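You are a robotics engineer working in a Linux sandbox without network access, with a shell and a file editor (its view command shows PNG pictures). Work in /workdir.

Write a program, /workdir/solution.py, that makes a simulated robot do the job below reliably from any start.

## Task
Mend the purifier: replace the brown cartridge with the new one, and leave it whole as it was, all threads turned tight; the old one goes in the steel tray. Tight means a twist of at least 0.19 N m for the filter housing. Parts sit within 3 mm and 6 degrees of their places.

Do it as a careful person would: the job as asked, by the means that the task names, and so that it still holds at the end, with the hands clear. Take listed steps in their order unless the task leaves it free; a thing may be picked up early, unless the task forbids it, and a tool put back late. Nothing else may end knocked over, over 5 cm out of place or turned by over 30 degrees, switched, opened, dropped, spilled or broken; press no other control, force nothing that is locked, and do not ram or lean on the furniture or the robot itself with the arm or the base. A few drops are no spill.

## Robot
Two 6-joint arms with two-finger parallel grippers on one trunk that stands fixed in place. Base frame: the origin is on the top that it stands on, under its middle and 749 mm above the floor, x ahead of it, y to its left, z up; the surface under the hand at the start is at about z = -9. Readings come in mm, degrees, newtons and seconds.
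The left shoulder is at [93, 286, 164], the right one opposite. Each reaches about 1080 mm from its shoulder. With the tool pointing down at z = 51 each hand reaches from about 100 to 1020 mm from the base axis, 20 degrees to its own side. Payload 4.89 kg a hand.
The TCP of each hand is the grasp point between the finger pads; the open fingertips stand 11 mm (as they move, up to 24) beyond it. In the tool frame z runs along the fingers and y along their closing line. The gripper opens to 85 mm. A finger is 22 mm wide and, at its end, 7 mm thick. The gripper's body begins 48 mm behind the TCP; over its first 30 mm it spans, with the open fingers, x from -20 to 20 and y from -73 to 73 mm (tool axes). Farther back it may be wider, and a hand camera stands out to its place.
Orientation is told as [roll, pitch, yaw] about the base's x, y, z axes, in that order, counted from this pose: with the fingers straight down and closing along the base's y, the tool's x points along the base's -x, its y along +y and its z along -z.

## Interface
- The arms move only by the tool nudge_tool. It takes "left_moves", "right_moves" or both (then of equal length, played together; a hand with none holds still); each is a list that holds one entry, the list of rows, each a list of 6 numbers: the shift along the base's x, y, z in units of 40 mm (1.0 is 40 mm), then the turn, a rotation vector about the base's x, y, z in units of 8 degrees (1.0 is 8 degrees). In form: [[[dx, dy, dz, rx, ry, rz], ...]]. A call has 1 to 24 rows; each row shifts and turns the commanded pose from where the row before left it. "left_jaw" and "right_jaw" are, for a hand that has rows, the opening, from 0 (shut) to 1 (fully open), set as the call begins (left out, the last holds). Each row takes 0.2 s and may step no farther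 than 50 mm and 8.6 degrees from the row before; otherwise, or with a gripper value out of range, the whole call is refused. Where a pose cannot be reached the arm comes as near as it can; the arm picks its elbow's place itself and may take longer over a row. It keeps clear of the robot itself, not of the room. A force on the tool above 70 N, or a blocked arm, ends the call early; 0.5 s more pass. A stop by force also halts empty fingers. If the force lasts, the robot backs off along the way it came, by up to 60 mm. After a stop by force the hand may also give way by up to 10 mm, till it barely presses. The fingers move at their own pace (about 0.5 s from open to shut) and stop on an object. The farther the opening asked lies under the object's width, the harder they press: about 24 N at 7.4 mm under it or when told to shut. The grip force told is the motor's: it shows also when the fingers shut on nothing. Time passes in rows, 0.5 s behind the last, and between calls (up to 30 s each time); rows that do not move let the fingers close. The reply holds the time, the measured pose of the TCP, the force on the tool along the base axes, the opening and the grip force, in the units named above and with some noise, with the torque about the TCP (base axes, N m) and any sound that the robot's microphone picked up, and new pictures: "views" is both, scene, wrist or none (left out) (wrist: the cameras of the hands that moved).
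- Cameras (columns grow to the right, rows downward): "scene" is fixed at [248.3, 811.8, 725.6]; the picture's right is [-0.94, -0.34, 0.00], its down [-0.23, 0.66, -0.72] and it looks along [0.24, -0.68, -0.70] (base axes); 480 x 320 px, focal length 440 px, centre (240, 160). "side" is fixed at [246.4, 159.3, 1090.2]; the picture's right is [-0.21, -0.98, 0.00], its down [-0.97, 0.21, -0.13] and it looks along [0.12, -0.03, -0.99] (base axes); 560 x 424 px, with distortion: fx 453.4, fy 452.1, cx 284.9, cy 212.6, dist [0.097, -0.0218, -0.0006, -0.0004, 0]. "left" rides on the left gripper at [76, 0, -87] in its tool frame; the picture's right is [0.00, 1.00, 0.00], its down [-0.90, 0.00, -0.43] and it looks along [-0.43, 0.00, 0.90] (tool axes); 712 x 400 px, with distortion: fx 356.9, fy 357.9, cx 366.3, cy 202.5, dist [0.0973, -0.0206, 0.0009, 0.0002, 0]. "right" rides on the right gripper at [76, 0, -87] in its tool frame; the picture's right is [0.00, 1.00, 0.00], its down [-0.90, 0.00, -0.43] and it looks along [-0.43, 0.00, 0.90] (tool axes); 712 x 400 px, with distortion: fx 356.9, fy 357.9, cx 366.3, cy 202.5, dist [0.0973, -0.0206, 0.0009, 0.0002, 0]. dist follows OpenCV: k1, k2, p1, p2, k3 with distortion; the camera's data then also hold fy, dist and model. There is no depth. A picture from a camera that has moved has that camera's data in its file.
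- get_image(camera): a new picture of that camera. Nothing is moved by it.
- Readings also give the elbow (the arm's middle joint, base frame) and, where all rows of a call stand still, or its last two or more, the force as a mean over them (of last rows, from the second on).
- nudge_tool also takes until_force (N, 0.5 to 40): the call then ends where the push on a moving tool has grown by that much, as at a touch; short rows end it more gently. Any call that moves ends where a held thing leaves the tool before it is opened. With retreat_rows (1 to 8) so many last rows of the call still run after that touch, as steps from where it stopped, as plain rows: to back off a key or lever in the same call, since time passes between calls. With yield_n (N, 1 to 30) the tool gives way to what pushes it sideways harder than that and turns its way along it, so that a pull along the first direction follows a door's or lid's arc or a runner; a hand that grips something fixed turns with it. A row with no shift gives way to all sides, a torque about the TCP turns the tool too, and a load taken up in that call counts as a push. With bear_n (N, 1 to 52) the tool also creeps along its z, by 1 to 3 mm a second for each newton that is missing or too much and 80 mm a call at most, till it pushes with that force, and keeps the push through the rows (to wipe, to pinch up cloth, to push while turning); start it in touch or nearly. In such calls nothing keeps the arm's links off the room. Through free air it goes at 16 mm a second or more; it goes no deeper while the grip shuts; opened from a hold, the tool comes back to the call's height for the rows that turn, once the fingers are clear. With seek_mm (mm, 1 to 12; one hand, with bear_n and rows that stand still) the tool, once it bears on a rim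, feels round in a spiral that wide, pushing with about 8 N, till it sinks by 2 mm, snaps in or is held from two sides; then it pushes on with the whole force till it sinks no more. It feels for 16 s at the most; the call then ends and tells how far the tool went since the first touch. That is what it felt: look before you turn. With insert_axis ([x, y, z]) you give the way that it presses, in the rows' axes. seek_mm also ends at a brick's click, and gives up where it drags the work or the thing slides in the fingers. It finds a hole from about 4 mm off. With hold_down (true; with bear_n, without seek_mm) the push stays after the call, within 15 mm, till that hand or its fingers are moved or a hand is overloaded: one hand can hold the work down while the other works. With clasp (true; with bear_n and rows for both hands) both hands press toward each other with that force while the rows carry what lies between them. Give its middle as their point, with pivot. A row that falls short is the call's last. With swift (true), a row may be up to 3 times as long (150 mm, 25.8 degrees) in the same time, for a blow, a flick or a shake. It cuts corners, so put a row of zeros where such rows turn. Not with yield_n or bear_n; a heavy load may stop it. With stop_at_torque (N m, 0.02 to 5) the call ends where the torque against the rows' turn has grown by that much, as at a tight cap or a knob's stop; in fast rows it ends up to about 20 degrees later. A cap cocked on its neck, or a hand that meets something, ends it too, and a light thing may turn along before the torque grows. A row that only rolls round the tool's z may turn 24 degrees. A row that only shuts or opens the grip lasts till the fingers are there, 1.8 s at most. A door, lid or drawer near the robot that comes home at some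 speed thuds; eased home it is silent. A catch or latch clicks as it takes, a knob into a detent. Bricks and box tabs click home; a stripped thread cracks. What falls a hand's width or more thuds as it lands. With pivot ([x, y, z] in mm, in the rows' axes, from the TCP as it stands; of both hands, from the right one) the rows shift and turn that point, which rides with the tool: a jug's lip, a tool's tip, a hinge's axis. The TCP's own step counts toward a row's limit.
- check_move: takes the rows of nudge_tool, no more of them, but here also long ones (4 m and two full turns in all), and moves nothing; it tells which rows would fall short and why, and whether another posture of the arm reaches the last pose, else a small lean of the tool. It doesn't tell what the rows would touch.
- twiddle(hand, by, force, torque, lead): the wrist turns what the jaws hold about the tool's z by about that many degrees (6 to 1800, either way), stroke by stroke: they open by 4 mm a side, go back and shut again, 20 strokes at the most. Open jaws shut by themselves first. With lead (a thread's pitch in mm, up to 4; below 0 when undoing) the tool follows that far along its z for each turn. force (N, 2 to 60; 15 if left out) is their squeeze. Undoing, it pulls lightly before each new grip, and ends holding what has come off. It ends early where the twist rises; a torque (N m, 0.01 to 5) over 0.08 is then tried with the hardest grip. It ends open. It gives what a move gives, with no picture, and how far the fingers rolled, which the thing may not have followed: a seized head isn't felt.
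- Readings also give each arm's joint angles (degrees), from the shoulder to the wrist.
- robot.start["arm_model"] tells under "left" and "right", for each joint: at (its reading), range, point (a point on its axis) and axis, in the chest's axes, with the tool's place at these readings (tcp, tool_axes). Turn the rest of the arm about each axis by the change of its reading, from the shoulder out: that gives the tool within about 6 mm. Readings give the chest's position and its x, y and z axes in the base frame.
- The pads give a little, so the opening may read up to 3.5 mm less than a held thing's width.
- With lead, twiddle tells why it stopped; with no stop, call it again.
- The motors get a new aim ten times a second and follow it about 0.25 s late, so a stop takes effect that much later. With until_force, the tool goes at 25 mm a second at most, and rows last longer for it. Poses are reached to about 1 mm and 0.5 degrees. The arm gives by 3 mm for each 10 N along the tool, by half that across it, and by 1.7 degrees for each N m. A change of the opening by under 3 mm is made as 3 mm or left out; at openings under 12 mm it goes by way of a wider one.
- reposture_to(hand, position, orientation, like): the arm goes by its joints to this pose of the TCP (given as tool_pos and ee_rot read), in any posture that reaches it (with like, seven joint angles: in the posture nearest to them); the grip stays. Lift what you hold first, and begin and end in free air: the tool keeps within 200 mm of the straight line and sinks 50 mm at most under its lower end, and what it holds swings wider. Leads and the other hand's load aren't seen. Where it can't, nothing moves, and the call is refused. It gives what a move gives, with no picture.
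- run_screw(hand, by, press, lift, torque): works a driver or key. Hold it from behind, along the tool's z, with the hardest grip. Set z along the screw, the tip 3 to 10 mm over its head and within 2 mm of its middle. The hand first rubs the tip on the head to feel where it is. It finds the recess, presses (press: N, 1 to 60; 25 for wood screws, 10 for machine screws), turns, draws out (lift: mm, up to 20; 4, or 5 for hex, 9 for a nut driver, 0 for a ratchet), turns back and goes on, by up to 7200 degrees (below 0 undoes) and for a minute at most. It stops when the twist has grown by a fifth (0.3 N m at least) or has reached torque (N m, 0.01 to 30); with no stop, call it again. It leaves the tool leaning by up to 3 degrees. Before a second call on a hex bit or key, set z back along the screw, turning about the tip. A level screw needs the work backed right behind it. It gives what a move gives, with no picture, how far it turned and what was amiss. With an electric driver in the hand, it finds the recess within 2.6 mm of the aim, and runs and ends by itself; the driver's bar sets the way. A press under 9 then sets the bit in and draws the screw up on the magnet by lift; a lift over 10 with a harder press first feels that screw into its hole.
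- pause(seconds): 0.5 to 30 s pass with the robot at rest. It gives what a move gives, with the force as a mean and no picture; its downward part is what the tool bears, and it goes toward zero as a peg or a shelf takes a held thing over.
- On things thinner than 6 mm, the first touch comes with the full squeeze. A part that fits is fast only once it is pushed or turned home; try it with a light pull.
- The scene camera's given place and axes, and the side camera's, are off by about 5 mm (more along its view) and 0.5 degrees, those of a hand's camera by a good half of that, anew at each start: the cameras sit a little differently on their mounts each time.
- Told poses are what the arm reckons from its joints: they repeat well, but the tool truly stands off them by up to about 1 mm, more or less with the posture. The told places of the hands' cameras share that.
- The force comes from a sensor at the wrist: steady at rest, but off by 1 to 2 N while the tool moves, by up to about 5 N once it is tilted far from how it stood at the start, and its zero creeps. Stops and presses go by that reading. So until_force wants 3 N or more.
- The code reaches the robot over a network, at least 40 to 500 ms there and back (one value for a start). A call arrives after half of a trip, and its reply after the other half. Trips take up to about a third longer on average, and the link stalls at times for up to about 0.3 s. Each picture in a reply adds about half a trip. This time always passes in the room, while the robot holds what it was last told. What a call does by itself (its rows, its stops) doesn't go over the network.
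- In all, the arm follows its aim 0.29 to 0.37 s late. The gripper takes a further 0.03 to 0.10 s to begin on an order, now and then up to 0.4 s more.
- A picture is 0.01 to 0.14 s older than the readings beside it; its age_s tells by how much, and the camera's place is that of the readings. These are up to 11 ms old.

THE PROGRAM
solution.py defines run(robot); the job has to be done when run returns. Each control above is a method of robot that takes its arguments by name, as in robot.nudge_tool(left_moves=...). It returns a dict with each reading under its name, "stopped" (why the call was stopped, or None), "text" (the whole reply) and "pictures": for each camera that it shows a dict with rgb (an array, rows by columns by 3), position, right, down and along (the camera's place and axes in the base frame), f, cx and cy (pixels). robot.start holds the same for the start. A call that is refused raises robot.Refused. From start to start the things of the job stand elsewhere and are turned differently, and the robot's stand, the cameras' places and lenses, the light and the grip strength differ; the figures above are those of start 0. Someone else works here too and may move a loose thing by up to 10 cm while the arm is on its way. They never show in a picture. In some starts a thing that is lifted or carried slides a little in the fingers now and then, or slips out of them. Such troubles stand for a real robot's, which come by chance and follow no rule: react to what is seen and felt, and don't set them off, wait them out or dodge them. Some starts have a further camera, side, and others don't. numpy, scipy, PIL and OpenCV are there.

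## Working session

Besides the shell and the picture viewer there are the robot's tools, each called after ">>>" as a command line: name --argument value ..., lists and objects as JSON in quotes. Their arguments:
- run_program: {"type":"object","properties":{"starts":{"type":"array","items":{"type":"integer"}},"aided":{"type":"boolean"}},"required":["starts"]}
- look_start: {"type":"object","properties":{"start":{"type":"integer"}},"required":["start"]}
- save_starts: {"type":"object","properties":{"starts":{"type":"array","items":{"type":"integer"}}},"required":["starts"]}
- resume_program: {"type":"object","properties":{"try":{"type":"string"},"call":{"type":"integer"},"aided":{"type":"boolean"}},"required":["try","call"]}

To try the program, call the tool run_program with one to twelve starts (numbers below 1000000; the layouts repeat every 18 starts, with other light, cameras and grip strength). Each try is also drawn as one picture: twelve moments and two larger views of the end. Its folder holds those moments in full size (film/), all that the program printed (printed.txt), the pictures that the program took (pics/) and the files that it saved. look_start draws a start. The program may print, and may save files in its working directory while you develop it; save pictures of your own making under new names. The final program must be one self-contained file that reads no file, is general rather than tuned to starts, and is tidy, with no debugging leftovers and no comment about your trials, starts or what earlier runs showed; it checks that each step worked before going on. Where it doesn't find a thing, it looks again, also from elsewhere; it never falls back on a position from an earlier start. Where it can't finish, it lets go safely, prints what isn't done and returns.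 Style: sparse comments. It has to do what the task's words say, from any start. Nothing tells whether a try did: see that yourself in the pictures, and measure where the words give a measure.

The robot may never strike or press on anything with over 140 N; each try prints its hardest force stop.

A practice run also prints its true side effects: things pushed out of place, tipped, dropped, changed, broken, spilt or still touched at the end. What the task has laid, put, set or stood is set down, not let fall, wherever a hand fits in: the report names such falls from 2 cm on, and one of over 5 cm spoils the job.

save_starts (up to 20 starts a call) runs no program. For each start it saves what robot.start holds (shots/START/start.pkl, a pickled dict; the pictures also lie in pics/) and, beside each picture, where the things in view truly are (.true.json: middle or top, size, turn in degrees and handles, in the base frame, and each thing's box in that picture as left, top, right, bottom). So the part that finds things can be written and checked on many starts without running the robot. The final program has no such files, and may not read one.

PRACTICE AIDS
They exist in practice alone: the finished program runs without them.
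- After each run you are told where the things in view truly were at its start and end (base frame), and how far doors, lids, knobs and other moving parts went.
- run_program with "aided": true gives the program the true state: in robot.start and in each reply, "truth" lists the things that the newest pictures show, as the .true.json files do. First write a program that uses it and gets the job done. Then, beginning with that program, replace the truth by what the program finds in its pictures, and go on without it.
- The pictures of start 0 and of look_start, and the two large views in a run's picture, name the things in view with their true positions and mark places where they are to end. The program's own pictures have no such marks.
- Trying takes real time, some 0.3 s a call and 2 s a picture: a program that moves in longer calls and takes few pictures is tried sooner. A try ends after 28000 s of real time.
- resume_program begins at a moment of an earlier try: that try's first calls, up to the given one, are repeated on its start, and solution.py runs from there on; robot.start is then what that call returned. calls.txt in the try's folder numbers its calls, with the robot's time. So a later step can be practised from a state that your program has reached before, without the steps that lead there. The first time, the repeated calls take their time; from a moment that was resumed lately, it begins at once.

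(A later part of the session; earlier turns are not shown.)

>>> run_program --starts '[205,43,509,514,515,516,518,504,506,510,512,521]' --aided true

```text
start 205: the program crashed; ended at 62 s after 17 calls; force stops 0; side effects: none; picture: runs/031_start205/film.png
truly, at the start (base frame, mm): purifier base middle [251.0, 51.0, 87.0], turned -69.0 degrees; new cartridge middle [225.0, 406.0, 48.0], turned -11.0 degrees; carbon block middle [258.0, 33.0, 79.0], turned -69.0 degrees; guard cage middle [224.0, 121.0, 83.0], turned -69.0 degrees; guard cage middle [258.0, 33.0, 83.0], turned -69.0 degrees; locking bar middle [241.0, 77.0, 158.0], turned -69.0 degrees; filter housing middle [224.0, 121.0, 92.0], turned -69.0 degrees; filter housing middle [258.0, 33.0, 92.0], turned -69.0 degrees; brown cartridge middle [224.0, 121.0, 79.0], turned -69.0 degrees; scrap top [256.0, -213.0, -2.0], turned -42.0 degrees; purifier leaflet middle [492.0, 202.0, 127.0], turned -76.0 degrees
truly, at the end (base frame, mm): purifier base middle [251.0, 51.0, 87.0], turned -69.0 degrees; new cartridge middle [225.0, 406.0, 48.0], turned -11.0 degrees; carbon block middle [258.0, 33.0, 79.0], turned -69.0 degrees; guard cage middle [224.0, 121.0, 83.0], turned -69.0 degrees; guard cage middle [258.0, 33.0, 83.0], turned -69.0 degrees; locking bar middle [241.0, 77.0, 158.0], turned -69.0 degrees; filter housing middle [224.0, 121.0, 92.0], turned -69.0 degrees; filter housing middle [258.0, 33.0, 92.0], turned -69.0 degrees; brown cartridge middle [224.0, 121.0, 79.0], turned -69.0 degrees; scrap top [256.0, -213.0, -2.0], turned -42.0 degrees; purifier leaflet middle [492.0, 202.0, 127.0], turned -76.0 degrees; peg stand middle [210.0, 364.0, 7.0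], turned -63.0 degrees; steel tray middle [256.0, -213.0, 14.0], turned -42.0 degrees
Traceback (most recent call last):
  File "solution.py", line 1525, in run
    try: _run(robot)
         ~~~~^^^^^^^
  File "solution.py", line 1461, in run
    while steps and job.attempt(*steps[0]):
                    ~~~~~~~~~~~^^^^^^^^^^^
  File "solution.py", line 1532, in attempt2
    S.what, S.rows = what, 0; return _attempt2(self, what, *a)
                                     ~~~~~~~~~^^^^^^^^^^^^^^^^
  File "solution.py", line 1516, in attempt
    S.rig = self.rig; log('STEP', what); return _attempt(self, what, *a)
                                                ~~~~~~~~^^^^^^^^^^^^^^^^
  File "solution.py", line 1444, in attempt
    self.eyes.survey(SURVEY_SHIFTS[:1 + count // 2])
    ~~~~~~~~~~~~~~~~^^^^^^^^^^^^^^^^^^^^^^^^^^^^^^^^
  File "solution.py", line 951, in survey
    if name in self.lost or self.in_sight(views, name) and not self.trace(views, name, 6, CLEAR):
                                                               ~~~~~~~~~~^^^^^^^^^^^^^^^^^^^^^^^
  File "solution.py", line 922, in trace
    if best_fit(views, group, others, poses, LEVEL, favour=0.08) >= least:
       ~~~~~~~~^^^^^^^^^^^^^^^^^^^^^^^^^^^^^^^^^^^^^^^^^^^^^^^^^
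TypeError: best_fit() got an unexpected keyword argument 'favour'

start 43: the program crashed; ended at 67 s after 17 calls; force stops 0; side effects: none; picture: runs/031_start43/film.png
truly, at the start (base frame, mm): purifier base middle [251.0, 51.0, 84.0], turned -69.0 degrees; new cartridge middle [176.0, 473.0, 10.0], turned 28.0 degrees; carbon block middle [258.0, 33.0, 77.0], turned -69.0 degrees; guard cage middle [224.0, 121.0, 81.0], turned -69.0 degrees; guard cage middle [258.0, 33.0, 81.0], turned -69.0 degrees; locking bar middle [241.0, 77.0, 155.0], turned -69.0 degrees; filter housing middle [224.0, 121.0, 90.0], turned -69.0 degrees; filter housing middle [258.0, 33.0, 90.0], turned -69.0 degrees; brown cartridge middle [224.0, 121.0, 77.0], turned -69.0 degrees; scrap top [256.0, -213.0, -4.0], turned -42.0 degrees; purifier leaflet middle [492.0, 202.0, 124.0], turned -76.0 degrees
truly, at the end (base frame, mm): purifier base middle [251.0, 51.0, 84.0], turned -69.0 degrees; new cartridge middle [176.0, 473.0, 10.0], turned 28.0 degrees; carbon block middle [258.0, 33.0, 77.0], turned -69.0 degrees; guard cage middle [224.0, 121.0, 81.0], turned -69.0 degrees; guard cage middle [258.0, 33.0, 81.0], turned -69.0 degrees; locking bar middle [241.0, 77.0, 155.0], turned -69.0 degrees; filter housing middle [224.0, 121.0, 90.0], turned -69.0 degrees; filter housing middle [258.0, 33.0, 90.0], turned -69.0 degrees; brown cartridge middle [224.0, 121.0, 77.0], turned -69.0 degrees; scrap top [256.0, -213.0, -4.0], turned -42.0 degrees; purifier leaflet middle [492.0, 202.0, 124.0], turned -76.0 degrees; steel tray middle [256.0, -213.0, 12.0], turned -42.0 degrees; peg stand middle [210.0, 364.0, 5.0], turned -63.0 degrees
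Traceback (most recent call last):
  File "solution.py", line 1525, in run
    try: _run(robot)
         ~~~~^^^^^^^
  File "solution.py", line 1461, in run
    while steps and job.attempt(*steps[0]):
                    ~~~~~~~~~~~^^^^^^^^^^^
  File "solution.py", line 1532, in attempt2
    S.what, S.rows = what, 0; return _attempt2(self, what, *a)
                                     ~~~~~~~~~^^^^^^^^^^^^^^^^
  File "solution.py", line 1516, in attempt
    S.rig = self.rig; log('STEP', what); return _attempt(self, what, *a)
                                                ~~~~~~~~^^^^^^^^^^^^^^^^
  File "solution.py", line 1444, in attempt
    self.eyes.survey(SURVEY_SHIFTS[:1 + count // 2])
    ~~~~~~~~~~~~~~~~^^^^^^^^^^^^^^^^^^^^^^^^^^^^^^^^
  File "solution.py", line 951, in survey
    if name in self.lost or self.in_sight(views, name) and not self.trace(views, name, 6, CLEAR):
                                                               ~~~~~~~~~~^^^^^^^^^^^^^^^^^^^^^^^
  File "solution.py", line 922, in trace
    if best_fit(views, group, others, poses, LEVEL, favour=0.08) >= least:
       ~~~~~~~~^^^^^^^^^^^^^^^^^^^^^^^^^^^^^^^^^^^^^^^^^^^^^^^^^
TypeError: best_fit() got an unexpected keyword argument 'favour'

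start 509: the program crashed; ended at 61 s after 17 calls; force stops 0; side effects: none; picture: runs/031_start509/film.png
truly, at the start (base frame, mm): purifier base middle [254.0, 82.0, 92.0], turned -89.0 degrees; new cartridge middle [358.0, 315.0, 53.0], turned 160.0 degrees; carbon block middle [254.0, 62.0, 85.0], turned -89.0 degrees; guard cage middle [252.0, 157.0, 89.0], turned -89.0 degrees; guard cage middle [254.0, 62.0, 89.0], turned -89.0 degrees; locking bar middle [253.0, 109.0, 163.0], turned -89.0 degrees; filter housing middle [252.0, 157.0, 98.0], turned -89.0 degrees; filter housing middle [254.0, 62.0, 98.0], turned -89.0 degrees; brown cartridge middle [252.0, 157.0, 85.0], turned -89.0 degrees; scrap top [217.0, -210.0, 4.0], turned -74.0 degrees; purifier leaflet middle [543.0, 48.0, 132.0], turned -114.0 degrees; peg stand middle [388.0, 351.0, 13.0], turned -86.0 degrees
truly, at the end (base frame, mm): purifier base middle [254.0, 82.0, 92.0], turned -89.0 degrees; new cartridge middle [358.0, 315.0, 53.0], turned 160.0 degrees; carbon block middle [254.0, 62.0, 85.0], turned -89.0 degrees; guard cage middle [252.0, 157.0, 89.0], turned -89.0 degrees; guard cage middle [254.0, 62.0, 89.0], turned -89.0 degrees; locking bar middle [253.0, 109.0, 163.0], turned -89.0 degrees; filter housing middle [252.0, 157.0, 98.0], turned -89.0 degrees; filter housing middle [254.0, 62.0, 98.0], turned -89.0 degrees; brown cartridge middle [252.0, 157.0, 85.0], turned -89.0 degrees; scrap top [217.0, -210.0, 4.0], turned -74.0 degrees; purifier leaflet middle [543.0, 48.0, 132.0], turned -114.0 degrees; peg stand middle [388.0, 351.0, 13.0], turned -86.0 degrees; steel tray middle [217.0, -210.0, 20.0], turned -74.0 degrees
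Traceback (most recent call last):
  File "solution.py", line 1525, in run
    try: _run(robot)
         ~~~~^^^^^^^
  File "solution.py", line 1461, in run
    while steps and job.attempt(*steps[0]):
                    ~~~~~~~~~~~^^^^^^^^^^^
  File "solution.py", line 1532, in attempt2
    S.what, S.rows = what, 0; return _attempt2(self, what, *a)
                                     ~~~~~~~~~^^^^^^^^^^^^^^^^
  File "solution.py", line 1516, in attempt
    S.rig = self.rig; log('STEP', what); return _attempt(self, what, *a)
                                                ~~~~~~~~^^^^^^^^^^^^^^^^
  File "solution.py", line 1444, in attempt
    self.eyes.survey(SURVEY_SHIFTS[:1 + count // 2])
    ~~~~~~~~~~~~~~~~^^^^^^^^^^^^^^^^^^^^^^^^^^^^^^^^
  File "solution.py", line 951, in survey
    if name in self.lost or self.in_sight(views, name) and not self.trace(views, name, 6, CLEAR):
                                                               ~~~~~~~~~~^^^^^^^^^^^^^^^^^^^^^^^
  File "solution.py", line 922, in trace
    if best_fit(views, group, others, poses, LEVEL, favour=0.08) >= least:
       ~~~~~~~~^^^^^^^^^^^^^^^^^^^^^^^^^^^^^^^^^^^^^^^^^^^^^^^^^
TypeError: best_fit() got an unexpected keyword argument 'favour'

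start 514: the program crashed; ended at 62 s after 17 calls; force stops 0; side effects: none; picture: runs/031_start514/film.png
truly, at the start (base frame, mm): purifier base middle [318.0, 95.0, 88.0], turned -74.0 degrees; new cartridge middle [354.0, 390.0, 49.0], turned -123.0 degrees; carbon block middle [324.0, 76.0, 81.0], turned -74.0 degrees; guard cage middle [297.0, 167.0, 85.0], turned -74.0 degrees; guard cage middle [324.0, 76.0, 85.0], turned -74.0 degrees; locking bar middle [311.0, 122.0, 159.0], turned -74.0 degrees; filter housing middle [297.0, 167.0, 94.0], turned -74.0 degrees; filter housing middle [324.0, 76.0, 94.0], turned -74.0 degrees; brown cartridge middle [297.0, 167.0, 81.0], turned -74.0 degrees; scrap top [387.0, -152.0, 0.0], turned -81.0 degrees; steel tray middle [387.0, -152.0, 16.0], turned -81.0 degrees; purifier leaflet middle [591.0, 186.0, 128.0], turned -88.0 degrees; peg stand middle [312.0, 423.0, 9.0], turned -82.0 degrees
truly, at the end (base frame, mm): purifier base middle [318.0, 95.0, 88.0], turned -74.0 degrees; new cartridge middle [354.0, 390.0, 49.0], turned -123.0 degrees; carbon block middle [324.0, 76.0, 81.0], turned -74.0 degrees; guard cage middle [297.0, 167.0, 85.0], turned -74.0 degrees; guard cage middle [324.0, 76.0, 85.0], turned -74.0 degrees; locking bar middle [311.0, 122.0, 159.0], turned -74.0 degrees; filter housing middle [297.0, 167.0, 94.0], turned -74.0 degrees; filter housing middle [324.0, 76.0, 94.0], turned -74.0 degrees; brown cartridge middle [297.0, 167.0, 81.0], turned -74.0 degrees; scrap top [387.0, -152.0, 0.0], turned -81.0 degrees; purifier leaflet middle [591.0, 186.0, 128.0], turned -88.0 degrees; steel tray middle [387.0, -152.0, 16.0], turned -81.0 degrees; peg stand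 middle [312.0, 423.0, 9.0], turned -82.0 degrees
Traceback (most recent call last):
  File "solution.py", line 1525, in run
    try: _run(robot)
         ~~~~^^^^^^^
  File "solution.py", line 1461, in run
    while steps and job.attempt(*steps[0]):
                    ~~~~~~~~~~~^^^^^^^^^^^
  File "solution.py", line 1532, in attempt2
    S.what, S.rows = what, 0; return _attempt2(self, what, *a)
                                     ~~~~~~~~~^^^^^^^^^^^^^^^^
  File "solution.py", line 1516, in attempt
    S.rig = self.rig; log('STEP', what); return _attempt(self, what, *a)
                                                ~~~~~~~~^^^^^^^^^^^^^^^^
  File "solution.py", line 1444, in attempt
    self.eyes.survey(SURVEY_SHIFTS[:1 + count // 2])
    ~~~~~~~~~~~~~~~~^^^^^^^^^^^^^^^^^^^^^^^^^^^^^^^^
  File "solution.py", line 951, in survey
    if name in self.lost or self.in_sight(views, name) and not self.trace(views, name, 6, CLEAR):
                                                               ~~~~~~~~~~^^^^^^^^^^^^^^^^^^^^^^^
  File "solution.py", line 922, in trace
    if best_fit(views, group, others, poses, LEVEL, favour=0.08) >= least:
       ~~~~~~~~^^^^^^^^^^^^^^^^^^^^^^^^^^^^^^^^^^^^^^^^^^^^^^^^^
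TypeError: best_fit() got an unexpected keyword argument 'favour'

start 515: the program crashed; ended at 62 s after 17 calls; force stops 0; side effects: none; picture: runs/031_start515/film.png
truly, at the start (base frame, mm): purifier base middle [216.0, 108.0, 87.0], turned -127.0 degrees; new cartridge middle [381.0, 482.0, 14.0], turned -33.0 degrees; carbon block middle [204.0, 92.0, 80.0], turned -127.0 degrees; guard cage middle [261.0, 168.0, 84.0], turned -127.0 degrees; guard cage middle [204.0, 92.0, 84.0], turned -127.0 degrees; locking bar middle [232.0, 130.0, 158.0], turned -127.0 degrees; filter housing middle [261.0, 168.0, 93.0], turned -127.0 degrees; filter housing middle [204.0, 92.0, 93.0], turned -127.0 degrees; brown cartridge middle [261.0, 168.0, 80.0], turned -127.0 degrees; scrap top [278.0, -211.0, -1.0], turned -99.0 degrees; purifier leaflet middle [513.0, 44.0, 127.0], turned -85.0 degrees; peg stand middle [288.0, 405.0, 8.0], turned -121.0 degrees; steel tray middle [278.0, -211.0, 15.0], turned -99.0 degrees
truly, at the end (base frame, mm): purifier base middle [216.0, 108.0, 87.0], turned -127.0 degrees; new cartridge middle [381.0, 482.0, 14.0], turned -33.0 degrees; carbon block middle [204.0, 92.0, 80.0], turned -127.0 degrees; guard cage middle [261.0, 168.0, 84.0], turned -127.0 degrees; guard cage middle [204.0, 92.0, 84.0], turned -127.0 degrees; locking bar middle [232.0, 130.0, 158.0], turned -127.0 degrees; filter housing middle [261.0, 168.0, 93.0], turned -127.0 degrees; filter housing middle [204.0, 92.0, 93.0], turned -127.0 degrees; brown cartridge middle [261.0, 168.0, 80.0], turned -127.0 degrees; scrap top [278.0, -211.0, -1.0], turned -99.0 degrees; purifier leaflet middle [513.0, 44.0, 127.0], turned -85.0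 degrees; peg stand middle [288.0, 405.0, 8.0], turned -121.0 degrees; steel tray middle [278.0, -211.0, 15.0], turned -99.0 degrees
Traceback (most recent call last):
  File "solution.py", line 1525, in run
    try: _run(robot)
         ~~~~^^^^^^^
  File "solution.py", line 1461, in run
    while steps and job.attempt(*steps[0]):
                    ~~~~~~~~~~~^^^^^^^^^^^
  File "solution.py", line 1532, in attempt2
    S.what, S.rows = what, 0; return _attempt2(self, what, *a)
                                     ~~~~~~~~~^^^^^^^^^^^^^^^^
  File "solution.py", line 1516, in attempt
    S.rig = self.rig; log('STEP', what); return _attempt(self, what, *a)
                                                ~~~~~~~~^^^^^^^^^^^^^^^^
  File "solution.py", line 1444, in attempt
    self.eyes.survey(SURVEY_SHIFTS[:1 + count // 2])
    ~~~~~~~~~~~~~~~~^^^^^^^^^^^^^^^^^^^^^^^^^^^^^^^^
  File "solution.py", line 951, in survey
    if name in self.lost or self.in_sight(views, name) and not self.trace(views, name, 6, CLEAR):
                                                               ~~~~~~~~~~^^^^^^^^^^^^^^^^^^^^^^^
  File "solution.py", line 922, in trace
    if best_fit(views, group, others, poses, LEVEL, favour=0.08) >= least:
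       ~~~~~~~~^^^^^^^^^^^^^^^^^^^^^^^^^^^^^^^^^^^^^^^^^^^^^^^^^
TypeError: best_fit() got an unexpected keyword argument 'favour'

start 516: the program crashed; ended at 65 s after 17 calls; force stops 0; side effects: none; picture: runs/031_start516/film.png
truly, at the start (base frame, mm): purifier base middle [277.0, 112.0, 91.0], turned -81.0 degrees; new cartridge middle [381.0, 368.0, 52.0], turned -162.0 degrees; carbon block middle [281.0, 92.0, 83.0], turned -81.0 degrees; guard cage middle [265.0, 186.0, 87.0], turned -81.0 degrees; guard cage middle [281.0, 92.0, 87.0], turned -81.0 degrees; locking bar middle [273.0, 139.0, 162.0], turned -81.0 degrees; filter housing middle [265.0, 186.0, 97.0], turned -81.0 degrees; filter housing middle [281.0, 92.0, 97.0], turned -81.0 degrees; brown cartridge middle [265.0, 186.0, 83.0], turned -81.0 degrees; scrap top [362.0, -151.0, 2.0], turned -73.0 degrees; purifier leaflet middle [587.0, 67.0, 131.0], turned -84.0 degrees; peg stand middle [360.0, 328.0, 11.0], turned -99.0 degrees; steel tray middle [362.0, -151.0, 18.0], turned -73.0 degrees
truly, at the end (base frame, mm): purifier base middle [277.0, 112.0, 91.0], turned -81.0 degrees; new cartridge middle [381.0, 368.0, 52.0], turned -162.0 degrees; carbon block middle [281.0, 92.0, 83.0], turned -81.0 degrees; guard cage middle [265.0, 186.0, 87.0], turned -81.0 degrees; guard cage middle [281.0, 92.0, 87.0], turned -81.0 degrees; locking bar middle [273.0, 139.0, 162.0], turned -81.0 degrees; filter housing middle [265.0, 186.0, 97.0], turned -81.0 degrees; filter housing middle [281.0, 92.0, 97.0], turned -81.0 degrees; brown cartridge middle [265.0, 186.0, 83.0], turned -81.0 degrees; scrap top [362.0, -151.0, 2.0], turned -73.0 degrees; peg stand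 middle [360.0, 328.0, 11.0], turned -99.0 degrees; purifier leaflet middle [587.0, 67.0, 131.0], turned -84.0 degrees; steel tray middle [362.0, -151.0, 18.0], turned -73.0 degrees
Traceback (most recent call last):
  File "solution.py", line 1525, in run
    try: _run(robot)
         ~~~~^^^^^^^
  File "solution.py", line 1461, in run
    while steps and job.attempt(*steps[0]):
                    ~~~~~~~~~~~^^^^^^^^^^^
  File "solution.py", line 1532, in attempt2
    S.what, S.rows = what, 0; return _attempt2(self, what, *a)
                                     ~~~~~~~~~^^^^^^^^^^^^^^^^
  File "solution.py", line 1516, in attempt
    S.rig = self.rig; log('STEP', what); return _attempt(self, what, *a)
                                                ~~~~~~~~^^^^^^^^^^^^^^^^
  File "solution.py", line 1444, in attempt
    self.eyes.survey(SURVEY_SHIFTS[:1 + count // 2])
    ~~~~~~~~~~~~~~~~^^^^^^^^^^^^^^^^^^^^^^^^^^^^^^^^
  File "solution.py", line 951, in survey
    if name in self.lost or self.in_sight(views, name) and not self.trace(views, name, 6, CLEAR):
                                                               ~~~~~~~~~~^^^^^^^^^^^^^^^^^^^^^^^
  File "solution.py", line 922, in trace
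    if best_fit(views, group, others, poses, LEVEL, favour=0.08) >= least:
       ~~~~~~~~^^^^^^^^^^^^^^^^^^^^^^^^^^^^^^^^^^^^^^^^^^^^^^^^^
TypeError: best_fit() got an unexpected keyword argument 'favour'

start 518: the program crashed; ended at 64 s after 17 calls; force stops 0; side effects: none; picture: runs/031_start518/film.png
truly, at the start (base frame, mm): purifier base middle [311.0, 63.0, 88.0], turned -134.0 degrees; new cartridge middle [468.0, 353.0, 14.0], turned -126.0 degrees; carbon block middle [297.0, 49.0, 80.0], turned -134.0 degrees; guard cage middle [362.0, 117.0, 84.0], turned -134.0 degrees; guard cage middle [297.0, 49.0, 84.0], turned -134.0 degrees; locking bar middle [330.0, 83.0, 159.0], turned -134.0 degrees; filter housing middle [362.0, 117.0, 94.0], turned -134.0 degrees; filter housing middle [297.0, 49.0, 94.0], turned -134.0 degrees; brown cartridge middle [362.0, 117.0, 80.0], turned -134.0 degrees; scrap top [263.0, -206.0, -1.0], turned -103.0 degrees; purifier leaflet middle [552.0, 27.0, 128.0], turned -104.0 degrees; peg stand middle [348.0, 393.0, 8.0], turned -127.0 degrees
truly, at the end (base frame, mm): purifier base middle [311.0, 63.0, 88.0], turned -134.0 degrees; new cartridge middle [468.0, 353.0, 14.0], turned -126.0 degrees; carbon block middle [297.0, 49.0, 80.0], turned -134.0 degrees; guard cage middle [362.0, 117.0, 84.0], turned -134.0 degrees; guard cage middle [297.0, 49.0, 84.0], turned -134.0 degrees; locking bar middle [330.0, 83.0, 159.0], turned -134.0 degrees; filter housing middle [362.0, 117.0, 94.0], turned -134.0 degrees; filter housing middle [297.0, 49.0, 94.0], turned -134.0 degrees; brown cartridge middle [362.0, 117.0, 80.0], turned -134.0 degrees; scrap top [263.0, -206.0, -1.0],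 turned -103.0 degrees; purifier leaflet middle [552.0, 27.0, 128.0], turned -104.0 degrees; steel tray middle [263.0, -206.0, 15.0], turned -103.0 degrees; peg stand middle [348.0, 393.0, 8.0], turned -127.0 degrees
Traceback (most recent call last):
  File "solution.py", line 1525, in run
    try: _run(robot)
         ~~~~^^^^^^^
  File "solution.py", line 1461, in run
    while steps and job.attempt(*steps[0]):
                    ~~~~~~~~~~~^^^^^^^^^^^
  File "solution.py", line 1532, in attempt2
    S.what, S.rows = what, 0; return _attempt2(self, what, *a)
                                     ~~~~~~~~~^^^^^^^^^^^^^^^^
  File "solution.py", line 1516, in attempt
    S.rig = self.rig; log('STEP', what); return _attempt(self, what, *a)
                                                ~~~~~~~~^^^^^^^^^^^^^^^^
  File "solution.py", line 1444, in attempt
    self.eyes.survey(SURVEY_SHIFTS[:1 + count // 2])
    ~~~~~~~~~~~~~~~~^^^^^^^^^^^^^^^^^^^^^^^^^^^^^^^^
  File "solution.py", line 951, in survey
    if name in self.lost or self.in_sight(views, name) and not self.trace(views, name, 6, CLEAR):
                                                               ~~~~~~~~~~^^^^^^^^^^^^^^^^^^^^^^^
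  File "solution.py", line 922, in trace
    if best_fit(views, group, others, poses, LEVEL, favour=0.08) >= least:
       ~~~~~~~~^^^^^^^^^^^^^^^^^^^^^^^^^^^^^^^^^^^^^^^^^^^^^^^^^
TypeError: best_fit() got an unexpected keyword argument 'favour'

start 504: the program crashed; ended at 63 s after 17 calls; force stops 0; side effects: none; picture: runs/031_start504/film.png
truly, at the start (base frame, mm): purifier base middle [337.0, 112.0, 88.0], turned -135.0 degrees; new cartridge middle [382.0, 400.0, 49.0], turned 5.0 degrees; carbon block middle [322.0, 98.0, 81.0], turned -135.0 degrees; guard cage middle [390.0, 165.0, 85.0], turned -135.0 degrees; guard cage middle [322.0, 98.0, 85.0], turned -135.0 degrees; locking bar middle [356.0, 131.0, 159.0], turned -135.0 degrees; filter housing middle [390.0, 165.0, 94.0], turned -135.0 degrees; filter housing middle [322.0, 98.0, 94.0], turned -135.0 degrees; brown cartridge middle [390.0, 165.0, 81.0], turned -135.0 degrees; scrap top [281.0, -192.0, 0.0], turned -83.0 degrees; purifier leaflet middle [586.0, 60.0, 128.0], turned -103.0 degrees; steel tray middle [281.0, -192.0, 16.0], turned -83.0 degrees; peg stand middle [398.0, 379.0, 9.0], turned -130.0 degrees
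truly, at the end (base frame, mm): purifier base middle [337.0, 112.0, 88.0], turned -135.0 degrees; new cartridge middle [382.0, 400.0, 49.0], turned 5.0 degrees; carbon block middle [322.0, 98.0, 81.0], turned -135.0 degrees; guard cage middle [390.0, 165.0, 85.0], turned -135.0 degrees; guard cage middle [322.0, 98.0, 85.0], turned -135.0 degrees; locking bar middle [356.0, 131.0, 159.0], turned -135.0 degrees; filter housing middle [390.0, 165.0, 94.0], turned -135.0 degrees; filter housing middle [322.0, 98.0, 94.0], turned -135.0 degrees; brown cartridge middle [390.0, 165.0, 81.0], turned -135.0 degrees; scrap top [281.0, -192.0, 0.0], turned -83.0 degrees; purifier leaflet middle [586.0, 60.0, 128.0], turned -103.0 degrees; peg stand middle [398.0, 379.0, 9.0], turned -130.0 degrees; steel tray middle [281.0, -192.0, 16.0], turned -83.0 degrees
Traceback (most recent call last):
  File "solution.py", line 1525, in run
    try: _run(robot)
         ~~~~^^^^^^^
  File "solution.py", line 1461, in run
    while steps and job.attempt(*steps[0]):
                    ~~~~~~~~~~~^^^^^^^^^^^
  File "solution.py", line 1532, in attempt2
    S.what, S.rows = what, 0; return _attempt2(self, what, *a)
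                                     ~~~~~~~~~^^^^^^^^^^^^^^^^
  File "solution.py", line 1516, in attempt
    S.rig = self.rig; log('STEP', what); return _attempt(self, what, *a)
                                                ~~~~~~~~^^^^^^^^^^^^^^^^
  File "solution.py", line 1444, in attempt
    self.eyes.survey(SURVEY_SHIFTS[:1 + count // 2])
    ~~~~~~~~~~~~~~~~^^^^^^^^^^^^^^^^^^^^^^^^^^^^^^^^
  File "solution.py", line 951, in survey
    if name in self.lost or self.in_sight(views, name) and not self.trace(views, name, 6, CLEAR):
                                                               ~~~~~~~~~~^^^^^^^^^^^^^^^^^^^^^^^
  File "solution.py", line 922, in trace
    if best_fit(views, group, others, poses, LEVEL, favour=0.08) >= least:
       ~~~~~~~~^^^^^^^^^^^^^^^^^^^^^^^^^^^^^^^^^^^^^^^^^^^^^^^^^
TypeError: best_fit() got an unexpected keyword argument 'favour'

start 506: the program crashed; ended at 62 s after 16 calls; force stops 0; side effects: none; picture: runs/031_start506/film.png
truly, at the start (base frame, mm): purifier base middle [271.0, 115.0, 92.0], turned -55.0 degrees; new cartridge middle [371.0, 389.0, 52.0], turned 109.0 degrees; carbon block middle [282.0, 98.0, 84.0], turned -55.0 degrees; guard cage middle [227.0, 176.0, 88.0], turned -55.0 degrees; guard cage middle [282.0, 98.0, 88.0], turned -55.0 degrees; locking bar middle [255.0, 137.0, 162.0], turned -55.0 degrees; filter housing middle [227.0, 176.0, 97.0], turned -55.0 degrees; filter housing middle [282.0, 98.0, 97.0], turned -55.0 degrees; brown cartridge middle [227.0, 176.0, 84.0], turned -55.0 degrees; scrap top [347.0, -154.0, 3.0], turned -66.0 degrees; purifier leaflet middle [571.0, 52.0, 131.0], turned -95.0 degrees; steel tray middle [347.0, -154.0, 19.0], turned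 -66.0 degrees
truly, at the end (base frame, mm): purifier base middle [271.0, 115.0, 92.0], turned -55.0 degrees; new cartridge middle [371.0, 389.0, 52.0], turned 109.0 degrees; carbon block middle [282.0, 98.0, 84.0], turned -55.0 degrees; guard cage middle [227.0, 176.0, 88.0], turned -55.0 degrees; guard cage middle [282.0, 98.0, 88.0], turned -55.0 degrees; locking bar middle [255.0, 137.0, 162.0], turned -55.0 degrees; filter housing middle [227.0, 176.0, 97.0], turned -55.0 degrees; filter housing middle [282.0, 98.0, 97.0], turned -55.0 degrees; brown cartridge middle [227.0, 176.0, 84.0], turned -55.0 degrees; scrap top [347.0, -154.0, 3.0], turned -66.0 degrees; purifier leaflet middle [571.0, 52.0, 131.0], turned -95.0 degrees; peg stand middle [336.0, 398.0, 12.0], turned -76.0 degrees; steel tray middle [347.0, -154.0, 19.0], turned -66.0 degrees
Traceback (most recent call last):
  File "solution.py", line 1525, in run
    try: _run(robot)
         ~~~~^^^^^^^
  File "solution.py", line 1461, in run
    while steps and job.attempt(*steps[0]):
                    ~~~~~~~~~~~^^^^^^^^^^^
  File "solution.py", line 1532, in attempt2
    S.what, S.rows = what, 0; return _attempt2(self, what, *a)
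                                     ~~~~~~~~~^^^^^^^^^^^^^^^^
  File "solution.py", line 1516, in attempt
    S.rig = self.rig; log('STEP', what); return _attempt(self, what, *a)
                                                ~~~~~~~~^^^^^^^^^^^^^^^^
  File "solution.py", line 1444, in attempt
    self.eyes.survey(SURVEY_SHIFTS[:1 + count // 2])
    ~~~~~~~~~~~~~~~~^^^^^^^^^^^^^^^^^^^^^^^^^^^^^^^^
  File "solution.py", line 951, in survey
    if name in self.lost or self.in_sight(views, name) and not self.trace(views, name, 6, CLEAR):
                                                               ~~~~~~~~~~^^^^^^^^^^^^^^^^^^^^^^^
  File "solution.py", line 922, in trace
    if best_fit(views, group, others, poses, LEVEL, favour=0.08) >= least:
       ~~~~~~~~^^^^^^^^^^^^^^^^^^^^^^^^^^^^^^^^^^^^^^^^^^^^^^^^^
TypeError: best_fit() got an unexpected keyword argument 'favour'

start 510: the program crashed; ended at 64 s after 16 calls; force stops 0; side effects: none; picture: runs/031_start510/film.png
truly, at the start (base frame, mm): purifier base middle [271.0, 19.0, 90.0], turned -102.0 degrees; new cartridge middle [198.0, 248.0, 15.0], turned 131.0 degrees; carbon block middle [267.0, 0.0, 82.0], turned -102.0 degrees; guard cage middle [288.0, 92.0, 86.0], turned -102.0 degrees; guard cage middle [267.0, 0.0, 86.0], turned -102.0 degrees; locking bar middle [277.0, 46.0, 161.0], turned -102.0 degrees; filter housing middle [288.0, 92.0, 95.0], turned -102.0 degrees; filter housing middle [267.0, 0.0, 95.0], turned -102.0 degrees; brown cartridge middle [288.0, 92.0, 82.0], turned -102.0 degrees; scrap top [174.0, -256.0, 1.0], turned -118.0 degrees; purifier leaflet middle [480.0, -138.0, 130.0], turned -87.0 degrees; peg stand middle [309.0, 315.0, 10.0],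 turned -112.0 degrees
truly, at the end (base frame, mm): purifier base middle [271.0, 19.0, 90.0], turned -102.0 degrees; new cartridge middle [198.0, 248.0, 15.0], turned 131.0 degrees; carbon block middle [267.0, 0.0, 82.0], turned -102.0 degrees; guard cage middle [288.0, 92.0, 86.0], turned -102.0 degrees; guard cage middle [267.0, 0.0, 86.0], turned -102.0 degrees; locking bar middle [277.0, 46.0, 161.0], turned -102.0 degrees; filter housing middle [288.0, 92.0, 95.0], turned -102.0 degrees; filter housing middle [267.0, 0.0, 95.0], turned -102.0 degrees; brown cartridge middle [288.0, 92.0, 82.0], turned -102.0 degrees; scrap top [174.0, -256.0, 1.0], turned -118.0 degrees; purifier leaflet middle [480.0, -138.0, 130.0], turned -87.0 degrees; peg stand middle [309.0, 315.0, 10.0], turned -112.0 degrees; steel tray middle [174.0, -256.0, 17.0], turned -118.0 degrees
Traceback (most recent call last):
  File "solution.py", line 1525, in run
    try: _run(robot)
         ~~~~^^^^^^^
  File "solution.py", line 1461, in run
    while steps and job.attempt(*steps[0]):
                    ~~~~~~~~~~~^^^^^^^^^^^
  File "solution.py", line 1532, in attempt2
    S.what, S.rows = what, 0; return _attempt2(self, what, *a)
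                                     ~~~~~~~~~^^^^^^^^^^^^^^^^
  File "solution.py", line 1516, in attempt
    S.rig = self.rig; log('STEP', what); return _attempt(self, what, *a)
                                                ~~~~~~~~^^^^^^^^^^^^^^^^
  File "solution.py", line 1444, in attempt
    self.eyes.survey(SURVEY_SHIFTS[:1 + count // 2])
    ~~~~~~~~~~~~~~~~^^^^^^^^^^^^^^^^^^^^^^^^^^^^^^^^
  File "solution.py", line 951, in survey
    if name in self.lost or self.in_sight(views, name) and not self.trace(views, name, 6, CLEAR):
                                                               ~~~~~~~~~~^^^^^^^^^^^^^^^^^^^^^^^
  File "solution.py", line 922, in trace
    if best_fit(views, group, others, poses, LEVEL, favour=0.08) >= least:
       ~~~~~~~~^^^^^^^^^^^^^^^^^^^^^^^^^^^^^^^^^^^^^^^^^^^^^^^^^
TypeError: best_fit() got an unexpected keyword argument 'favour'

start 512: the program crashed; ended at 70 s after 17 calls; force stops 0; side effects: none; picture: runs/031_start512/film.png
truly, at the start (base frame, mm): purifier base middle [347.0, 151.0, 92.0], turned -139.0 degrees; new cartridge middle [534.0, 291.0, 18.0], turned -108.0 degrees; carbon block middle [332.0, 138.0, 84.0], turned -139.0 degrees; guard cage middle [404.0, 200.0, 88.0], turned -139.0 degrees; guard cage middle [332.0, 138.0, 88.0], turned -139.0 degrees; locking bar middle [368.0, 169.0, 163.0], turned -139.0 degrees; filter housing middle [404.0, 200.0, 97.0], turned -139.0 degrees; filter housing middle [332.0, 138.0, 97.0], turned -139.0 degrees; brown cartridge middle [404.0, 200.0, 84.0], turned -139.0 degrees; scrap top [250.0, -223.0, 3.0], turned -69.0 degrees; purifier leaflet middle [558.0, -8.0, 132.0], turned -106.0 degrees; peg stand middle [449.0, 346.0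, 12.0], turned -109.0 degrees; steel tray middle [250.0, -223.0, 19.0], turned -69.0 degrees
truly, at the end (base frame, mm): purifier base middle [347.0, 151.0, 92.0], turned -139.0 degrees; new cartridge middle [534.0, 291.0, 18.0], turned -108.0 degrees; carbon block middle [332.0, 138.0, 84.0], turned -139.0 degrees; guard cage middle [404.0, 200.0, 88.0], turned -139.0 degrees; guard cage middle [332.0, 138.0, 88.0], turned -139.0 degrees; locking bar middle [368.0, 169.0, 163.0], turned -139.0 degrees; filter housing middle [404.0, 200.0, 97.0], turned -139.0 degrees; filter housing middle [332.0, 138.0, 97.0], turned -139.0 degrees; brown cartridge middle [404.0, 200.0, 84.0], turned -139.0 degrees; scrap top [250.0, -223.0, 3.0], turned -69.0 degrees; purifier leaflet middle [558.0, -8.0, 132.0], turned -106.0 degrees; peg stand middle [449.0, 346.0, 12.0], turned -109.0 degrees; steel tray middle [250.0, -223.0, 19.0], turned -69.0 degrees
Traceback (most recent call last):
  File "solution.py", line 1525, in run
    try: _run(robot)
         ~~~~^^^^^^^
  File "solution.py", line 1461, in run
    while steps and job.attempt(*steps[0]):
                    ~~~~~~~~~~~^^^^^^^^^^^
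  File "solution.py", line 1532, in attempt2
    S.what, S.rows = what, 0; return _attempt2(self, what, *a)
                                     ~~~~~~~~~^^^^^^^^^^^^^^^^
  File "solution.py", line 1516, in attempt
    S.rig = self.rig; log('STEP', what); return _attempt(self, what, *a)
                                                ~~~~~~~~^^^^^^^^^^^^^^^^
  File "solution.py", line 1444, in attempt
    self.eyes.survey(SURVEY_SHIFTS[:1 + count // 2])
    ~~~~~~~~~~~~~~~~^^^^^^^^^^^^^^^^^^^^^^^^^^^^^^^^
  File "solution.py", line 951, in survey
    if name in self.lost or self.in_sight(views, name) and not self.trace(views, name, 6, CLEAR):
                                                               ~~~~~~~~~~^^^^^^^^^^^^^^^^^^^^^^^
  File "solution.py", line 922, in trace
    if best_fit(views, group, others, poses, LEVEL, favour=0.08) >= least:
       ~~~~~~~~^^^^^^^^^^^^^^^^^^^^^^^^^^^^^^^^^^^^^^^^^^^^^^^^^
TypeError: best_fit() got an unexpected keyword argument 'favour'

start 521: the program crashed; ended at 69 s after 16 calls; force stops 0; side effects: none; picture: runs/031_start521/film.png
truly, at the start (base frame, mm): purifier base middle [264.0, 209.0, 90.0], turned -80.0 degrees; new cartridge middle [215.0, 534.0, 15.0], turned -125.0 degrees; carbon block middle [268.0, 190.0, 82.0], turned -80.0 degrees; guard cage middle [252.0, 283.0, 86.0], turned -80.0 degrees; guard cage middle [268.0, 190.0, 86.0], turned -80.0 degrees; locking bar middle [260.0, 236.0, 161.0], turned -80.0 degrees; filter housing middle [252.0, 283.0, 95.0], turned -80.0 degrees; filter housing middle [268.0, 190.0, 95.0], turned -80.0 degrees; brown cartridge middle [252.0, 283.0, 82.0], turned -80.0 degrees; scrap top [286.0, -119.0, 1.0], turned -119.0 degrees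; peg stand middle [321.0, 447.0, 10.0], turned -88.0 degrees; purifier leaflet middle [586.0, 74.0, 130.0], turned -81.0 degrees; steel tray middle [286.0, -119.0, 17.0], turned -119.0 degrees
truly, at the end (base frame, mm): purifier base middle [264.0, 209.0, 90.0], turned -80.0 degrees; new cartridge middle [215.0, 534.0, 15.0], turned -125.0 degrees; carbon block middle [268.0, 190.0, 82.0], turned -80.0 degrees; guard cage middle [252.0, 283.0, 86.0], turned -80.0 degrees; guard cage middle [268.0, 190.0, 86.0], turned -80.0 degrees; locking bar middle [260.0, 236.0, 161.0], turned -80.0 degrees; filter housing middle [252.0, 283.0, 95.0], turned -80.0 degrees; filter housing middle [268.0, 190.0, 95.0], turned -80.0 degrees; brown cartridge middle [252.0, 283.0, 82.0], turned -80.0 degrees; scrap top [286.0, -119.0, 1.0], turned -119.0 degrees; peg stand middle [321.0, 447.0, 10.0], turned -88.0 degrees; purifier leaflet middle [586.0, 74.0, 130.0], turned -81.0 degrees; steel tray middle [286.0, -119.0, 17.0], turned -119.0 degrees
Traceback (most recent call last):
  File "solution.py", line 1525, in run
    try: _run(robot)
         ~~~~^^^^^^^
  File "solution.py", line 1461, in run
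    while steps and job.attempt(*steps[0]):
                    ~~~~~~~~~~~^^^^^^^^^^^
  File "solution.py", line 1532, in attempt2
    S.what, S.rows = what, 0; return _attempt2(self, what, *a)
                                     ~~~~~~~~~^^^^^^^^^^^^^^^^
  File "solution.py", line 1516, in attempt
    S.rig = self.rig; log('STEP', what); return _attempt(self, what, *a)
                                                ~~~~~~~~^^^^^^^^^^^^^^^^
  File "solution.py", line 1444, in attempt
    self.eyes.survey(SURVEY_SHIFTS[:1 + count // 2])
    ~~~~~~~~~~~~~~~~^^^^^^^^^^^^^^^^^^^^^^^^^^^^^^^^
  File "solution.py", line 951, in survey
    if name in self.lost or self.in_sight(views, name) and not self.trace(views, name, 6, CLEAR):
                                                               ~~~~~~~~~~^^^^^^^^^^^^^^^^^^^^^^^
  File "solution.py", line 922, in trace
    if best_fit(views, group, others, poses, LEVEL, favour=0.08) >= least:
       ~~~~~~~~^^^^^^^^^^^^^^^^^^^^^^^^^^^^^^^^^^^^^^^^^^^^^^^^^
TypeError: best_fit() got an unexpected keyword argument 'favour'
```

```bash
cd /workdir && cat dev/spy.py && cat build.sh && wc -l src/*.py && cat dev/faults.py
```

```text
# ---- development only
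import sys, time, pickle, traceback
np.set_printoptions(precision=1, suppress=True, linewidth=200)
NAMES = dict(purifier='purifier base', bar='locking bar', housing='filter housing', cage='guard cage', stopper='bore stopper', old='brown cartridge', new='new cartridge', stand='peg stand', tray='steel tray')
MID = dict(bar=16, housing=66.5, cage=40.5, stopper=1, old=41.5, new=41.5, stand=13, tray=20)
class S: log = None; rig = None; score = []; n = 0; rec = []
def log(*a): print('%6.1f' % S.rig.reply['clock'], *a, file=S.log, flush=True)
def err(name):
    if name not in NAMES: return ''
    mid = S.rig.things[name].pose((75, 0, 93) if name == 'purifier' else (0, 0, MID[name]))
    c = [np.array(t['centre']) for t in S.rig.reply.get('truth', []) if t['name'] == NAMES[name]]
    return 'err %s' % min((mid - p for p in c), key=length) if c else ''
def spy(cls, fn, after):
    old = getattr(cls, fn)
    def new(self, *a, **k):
        before = {n: t.pose for n, t in S.rig.things.items()}; r = 'FAIL'; t = time.process_time()
        try:
            r = old(self, *a, **k); return r
        finally: after(self, a, r, before, time.process_time() - t)
    setattr(cls, fn, new)
_best = best_fit
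def best_fit(*a):
    r = _best(*a); S.score.append(r); return r
_look = Eyes.look
def look(self, hand):
    S.view = v = _look(self, hand); S.n += 1; v.n = S.n
    p = dict(self.rig.reply['pictures'][hand.name]); p['rgb'] = cv2.imencode('.png', np.asarray(p['rgb']))[1]
    pickle.dump(dict(pic=p, hand=hand.name, robot=v.robot, pose=vars(hand.pose), mount=vars(v.mount), things={n: vars(t.pose) for n, t in self.things.items()}, lost=list(self.lost), table=self.rig.table, truth=self.rig.reply.get('truth')), open('v%03d.pkl' % S.n, 'wb'))
    return v
Eyes.look = look
def moved(name, before): return S.rig.things[name].pose.p - before[name].p
spy(Eyes, 'confirm', lambda s, a, r, b, t: log(' confirm v%d' % S.n, a[0].name[0], a[1], '%.2f' % S.score[-1], moved(a[1], b), err(a[1]), r or ''))
spy(Eyes, 'held', lambda s, a, r, b, t: log(' held v%d' % S.n, a[1], '%.2f' % agreement([S.view], *S.rig.group(a[1])), a[0].load[a[1]].p, np.degrees(a[0].load[a[1]].R[:2, 2]), 'open %.1f' % a[0].opening, err(a[1]), '%.1fs' % t))
spy(Eyes, 'search', lambda s, a, r, b, t: log(' search', a[1], '%.2f' % agreement(a[0], *s.among(a[1])), s.things[a[1]].pose.p, 'tilt %.0f' % s.things[a[1]].pose.tilt(), err(a[1]), r or '', '%.0fs' % t))
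spy(Eyes, 'mount_by_fingers', lambda s, a, r, b, t: log(' mount', a[0].name, '%.2f' % S.score[-1], s.mounts[a[0]].p, len(a[1])))
spy(Eyes, 'calibrate', lambda s, a, r, b, t: log(' calibrate', moved('purifier', b), s.things['purifier'].pose.p, err('bar'), r or ''))
spy(Hand, 'touch', lambda s, a, r, b, t: r and log('  touch', sys._getframe(2).f_code.co_name, s.pose.p - a[0].p, s.read('wrist_force'), r))
spy(Hand, 'twist', lambda s, a, r, b, t: log('  twist %.2f' % r, s.read('wrist_force'), '%.1f' % s.joints[5]))
spy(Worker, 'stroke', lambda s, a, r, b, t: log('  stroke', r and np.round(r), a[0].pose.p, a[0].read('wrist_force'), a[0].read('wrist_torque')[2]))
spy(Worker, 'close', lambda s, a, r, b, t: log('  close', a[1], '%.1f' % a[0].opening, a[0].read('gripper_force'), a[0].read('wrist_force'), r or ''))
def heard(s, a, r, b, t):
    for l in S.rig.reply['text'].split('\n'):
        if any(w in l for w in ('thud', 'click', 'crack', 'sound', 'left the', 'out of reach', 'blocked', 'above 70')): log('  TEXT', l[:200])
spy(Hand, 'follow', heard)
_attempt = Job.attempt
def attempt(self, what, *a):
    S.rig = self.rig; log('STEP', what); return _attempt(self, what, *a)
Job.attempt = attempt
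_print = print
def print(*a, **k):
    _print(*a, **k)
    if 'file' not in k: log('PRINT', *a)
_run = run
def run(robot):
    S.log = open('log.txt', 'w')
    try: _run(robot)
    except Exception: log(traceback.format_exc()); raise
spy(Worker, 'set_down', lambda s, a, r, b, t: log(' set_down', a[0].name[0], a[1], a[2].p, 'tilt %.0f' % a[2].tilt(), r or ''))
#!/bin/bash
cd /workdir; cat src/*.py > solution.py; [ "$1" = final ] || cat dev/spy.py >> solution.py; python3 -m py_compile solution.py && wc -l solution.py
   80 src/10_geometry.py
  153 src/20_things.py
   97 src/30_arm.py
  262 src/40_vision.py
  212 src/50_rig.py
  172 src/60_eyes.py
  491 src/70_job.py
 1467 total
"usage: faults.py '{start: [(step word, piece, rows), ...]}' ; appends the fault injection to solution.py"
import sys,pickle
plan={tuple(pickle.load(open(f'/workdir/shots/{s}/start.pkl','rb'))['left_tool_pos']):v for s,v in eval(sys.argv[1]).items()}
open('/workdir/solution.py','a').write('''
PLAN = %r
_follow2, _attempt2 = Hand.follow, Job.attempt
def attempt2(self, what, *a):
    S.what, S.rows = what, 0; return _attempt2(self, what, *a)
Job.attempt = attempt2
def follow2(self, poses, jaw=None, **k):
    todo = PLAN.get(tuple(self.rig.robot.start['left_tool_pos']), [])
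    if todo and todo[0][0] in S.what and todo[0][1] in self.load:
        n = todo[0][2] - S.rows; S.rows += len(poses)
        if n < len(poses) and 'views' not in k:
            if n > 0 and not _follow2(self, poses[:n], jaw, **k): return False
            log('DROP', todo.pop(0), self.pose.p); w = self.opening
            _follow2(self, [self.aim], w + 5); _follow2(self, [self.aim], w - 14)
            self.rig.reply['stopped'] = 'dropped'; return False
    return _follow2(self, poses, jaw, **k)
Hand.follow = follow2
''' % plan)
```

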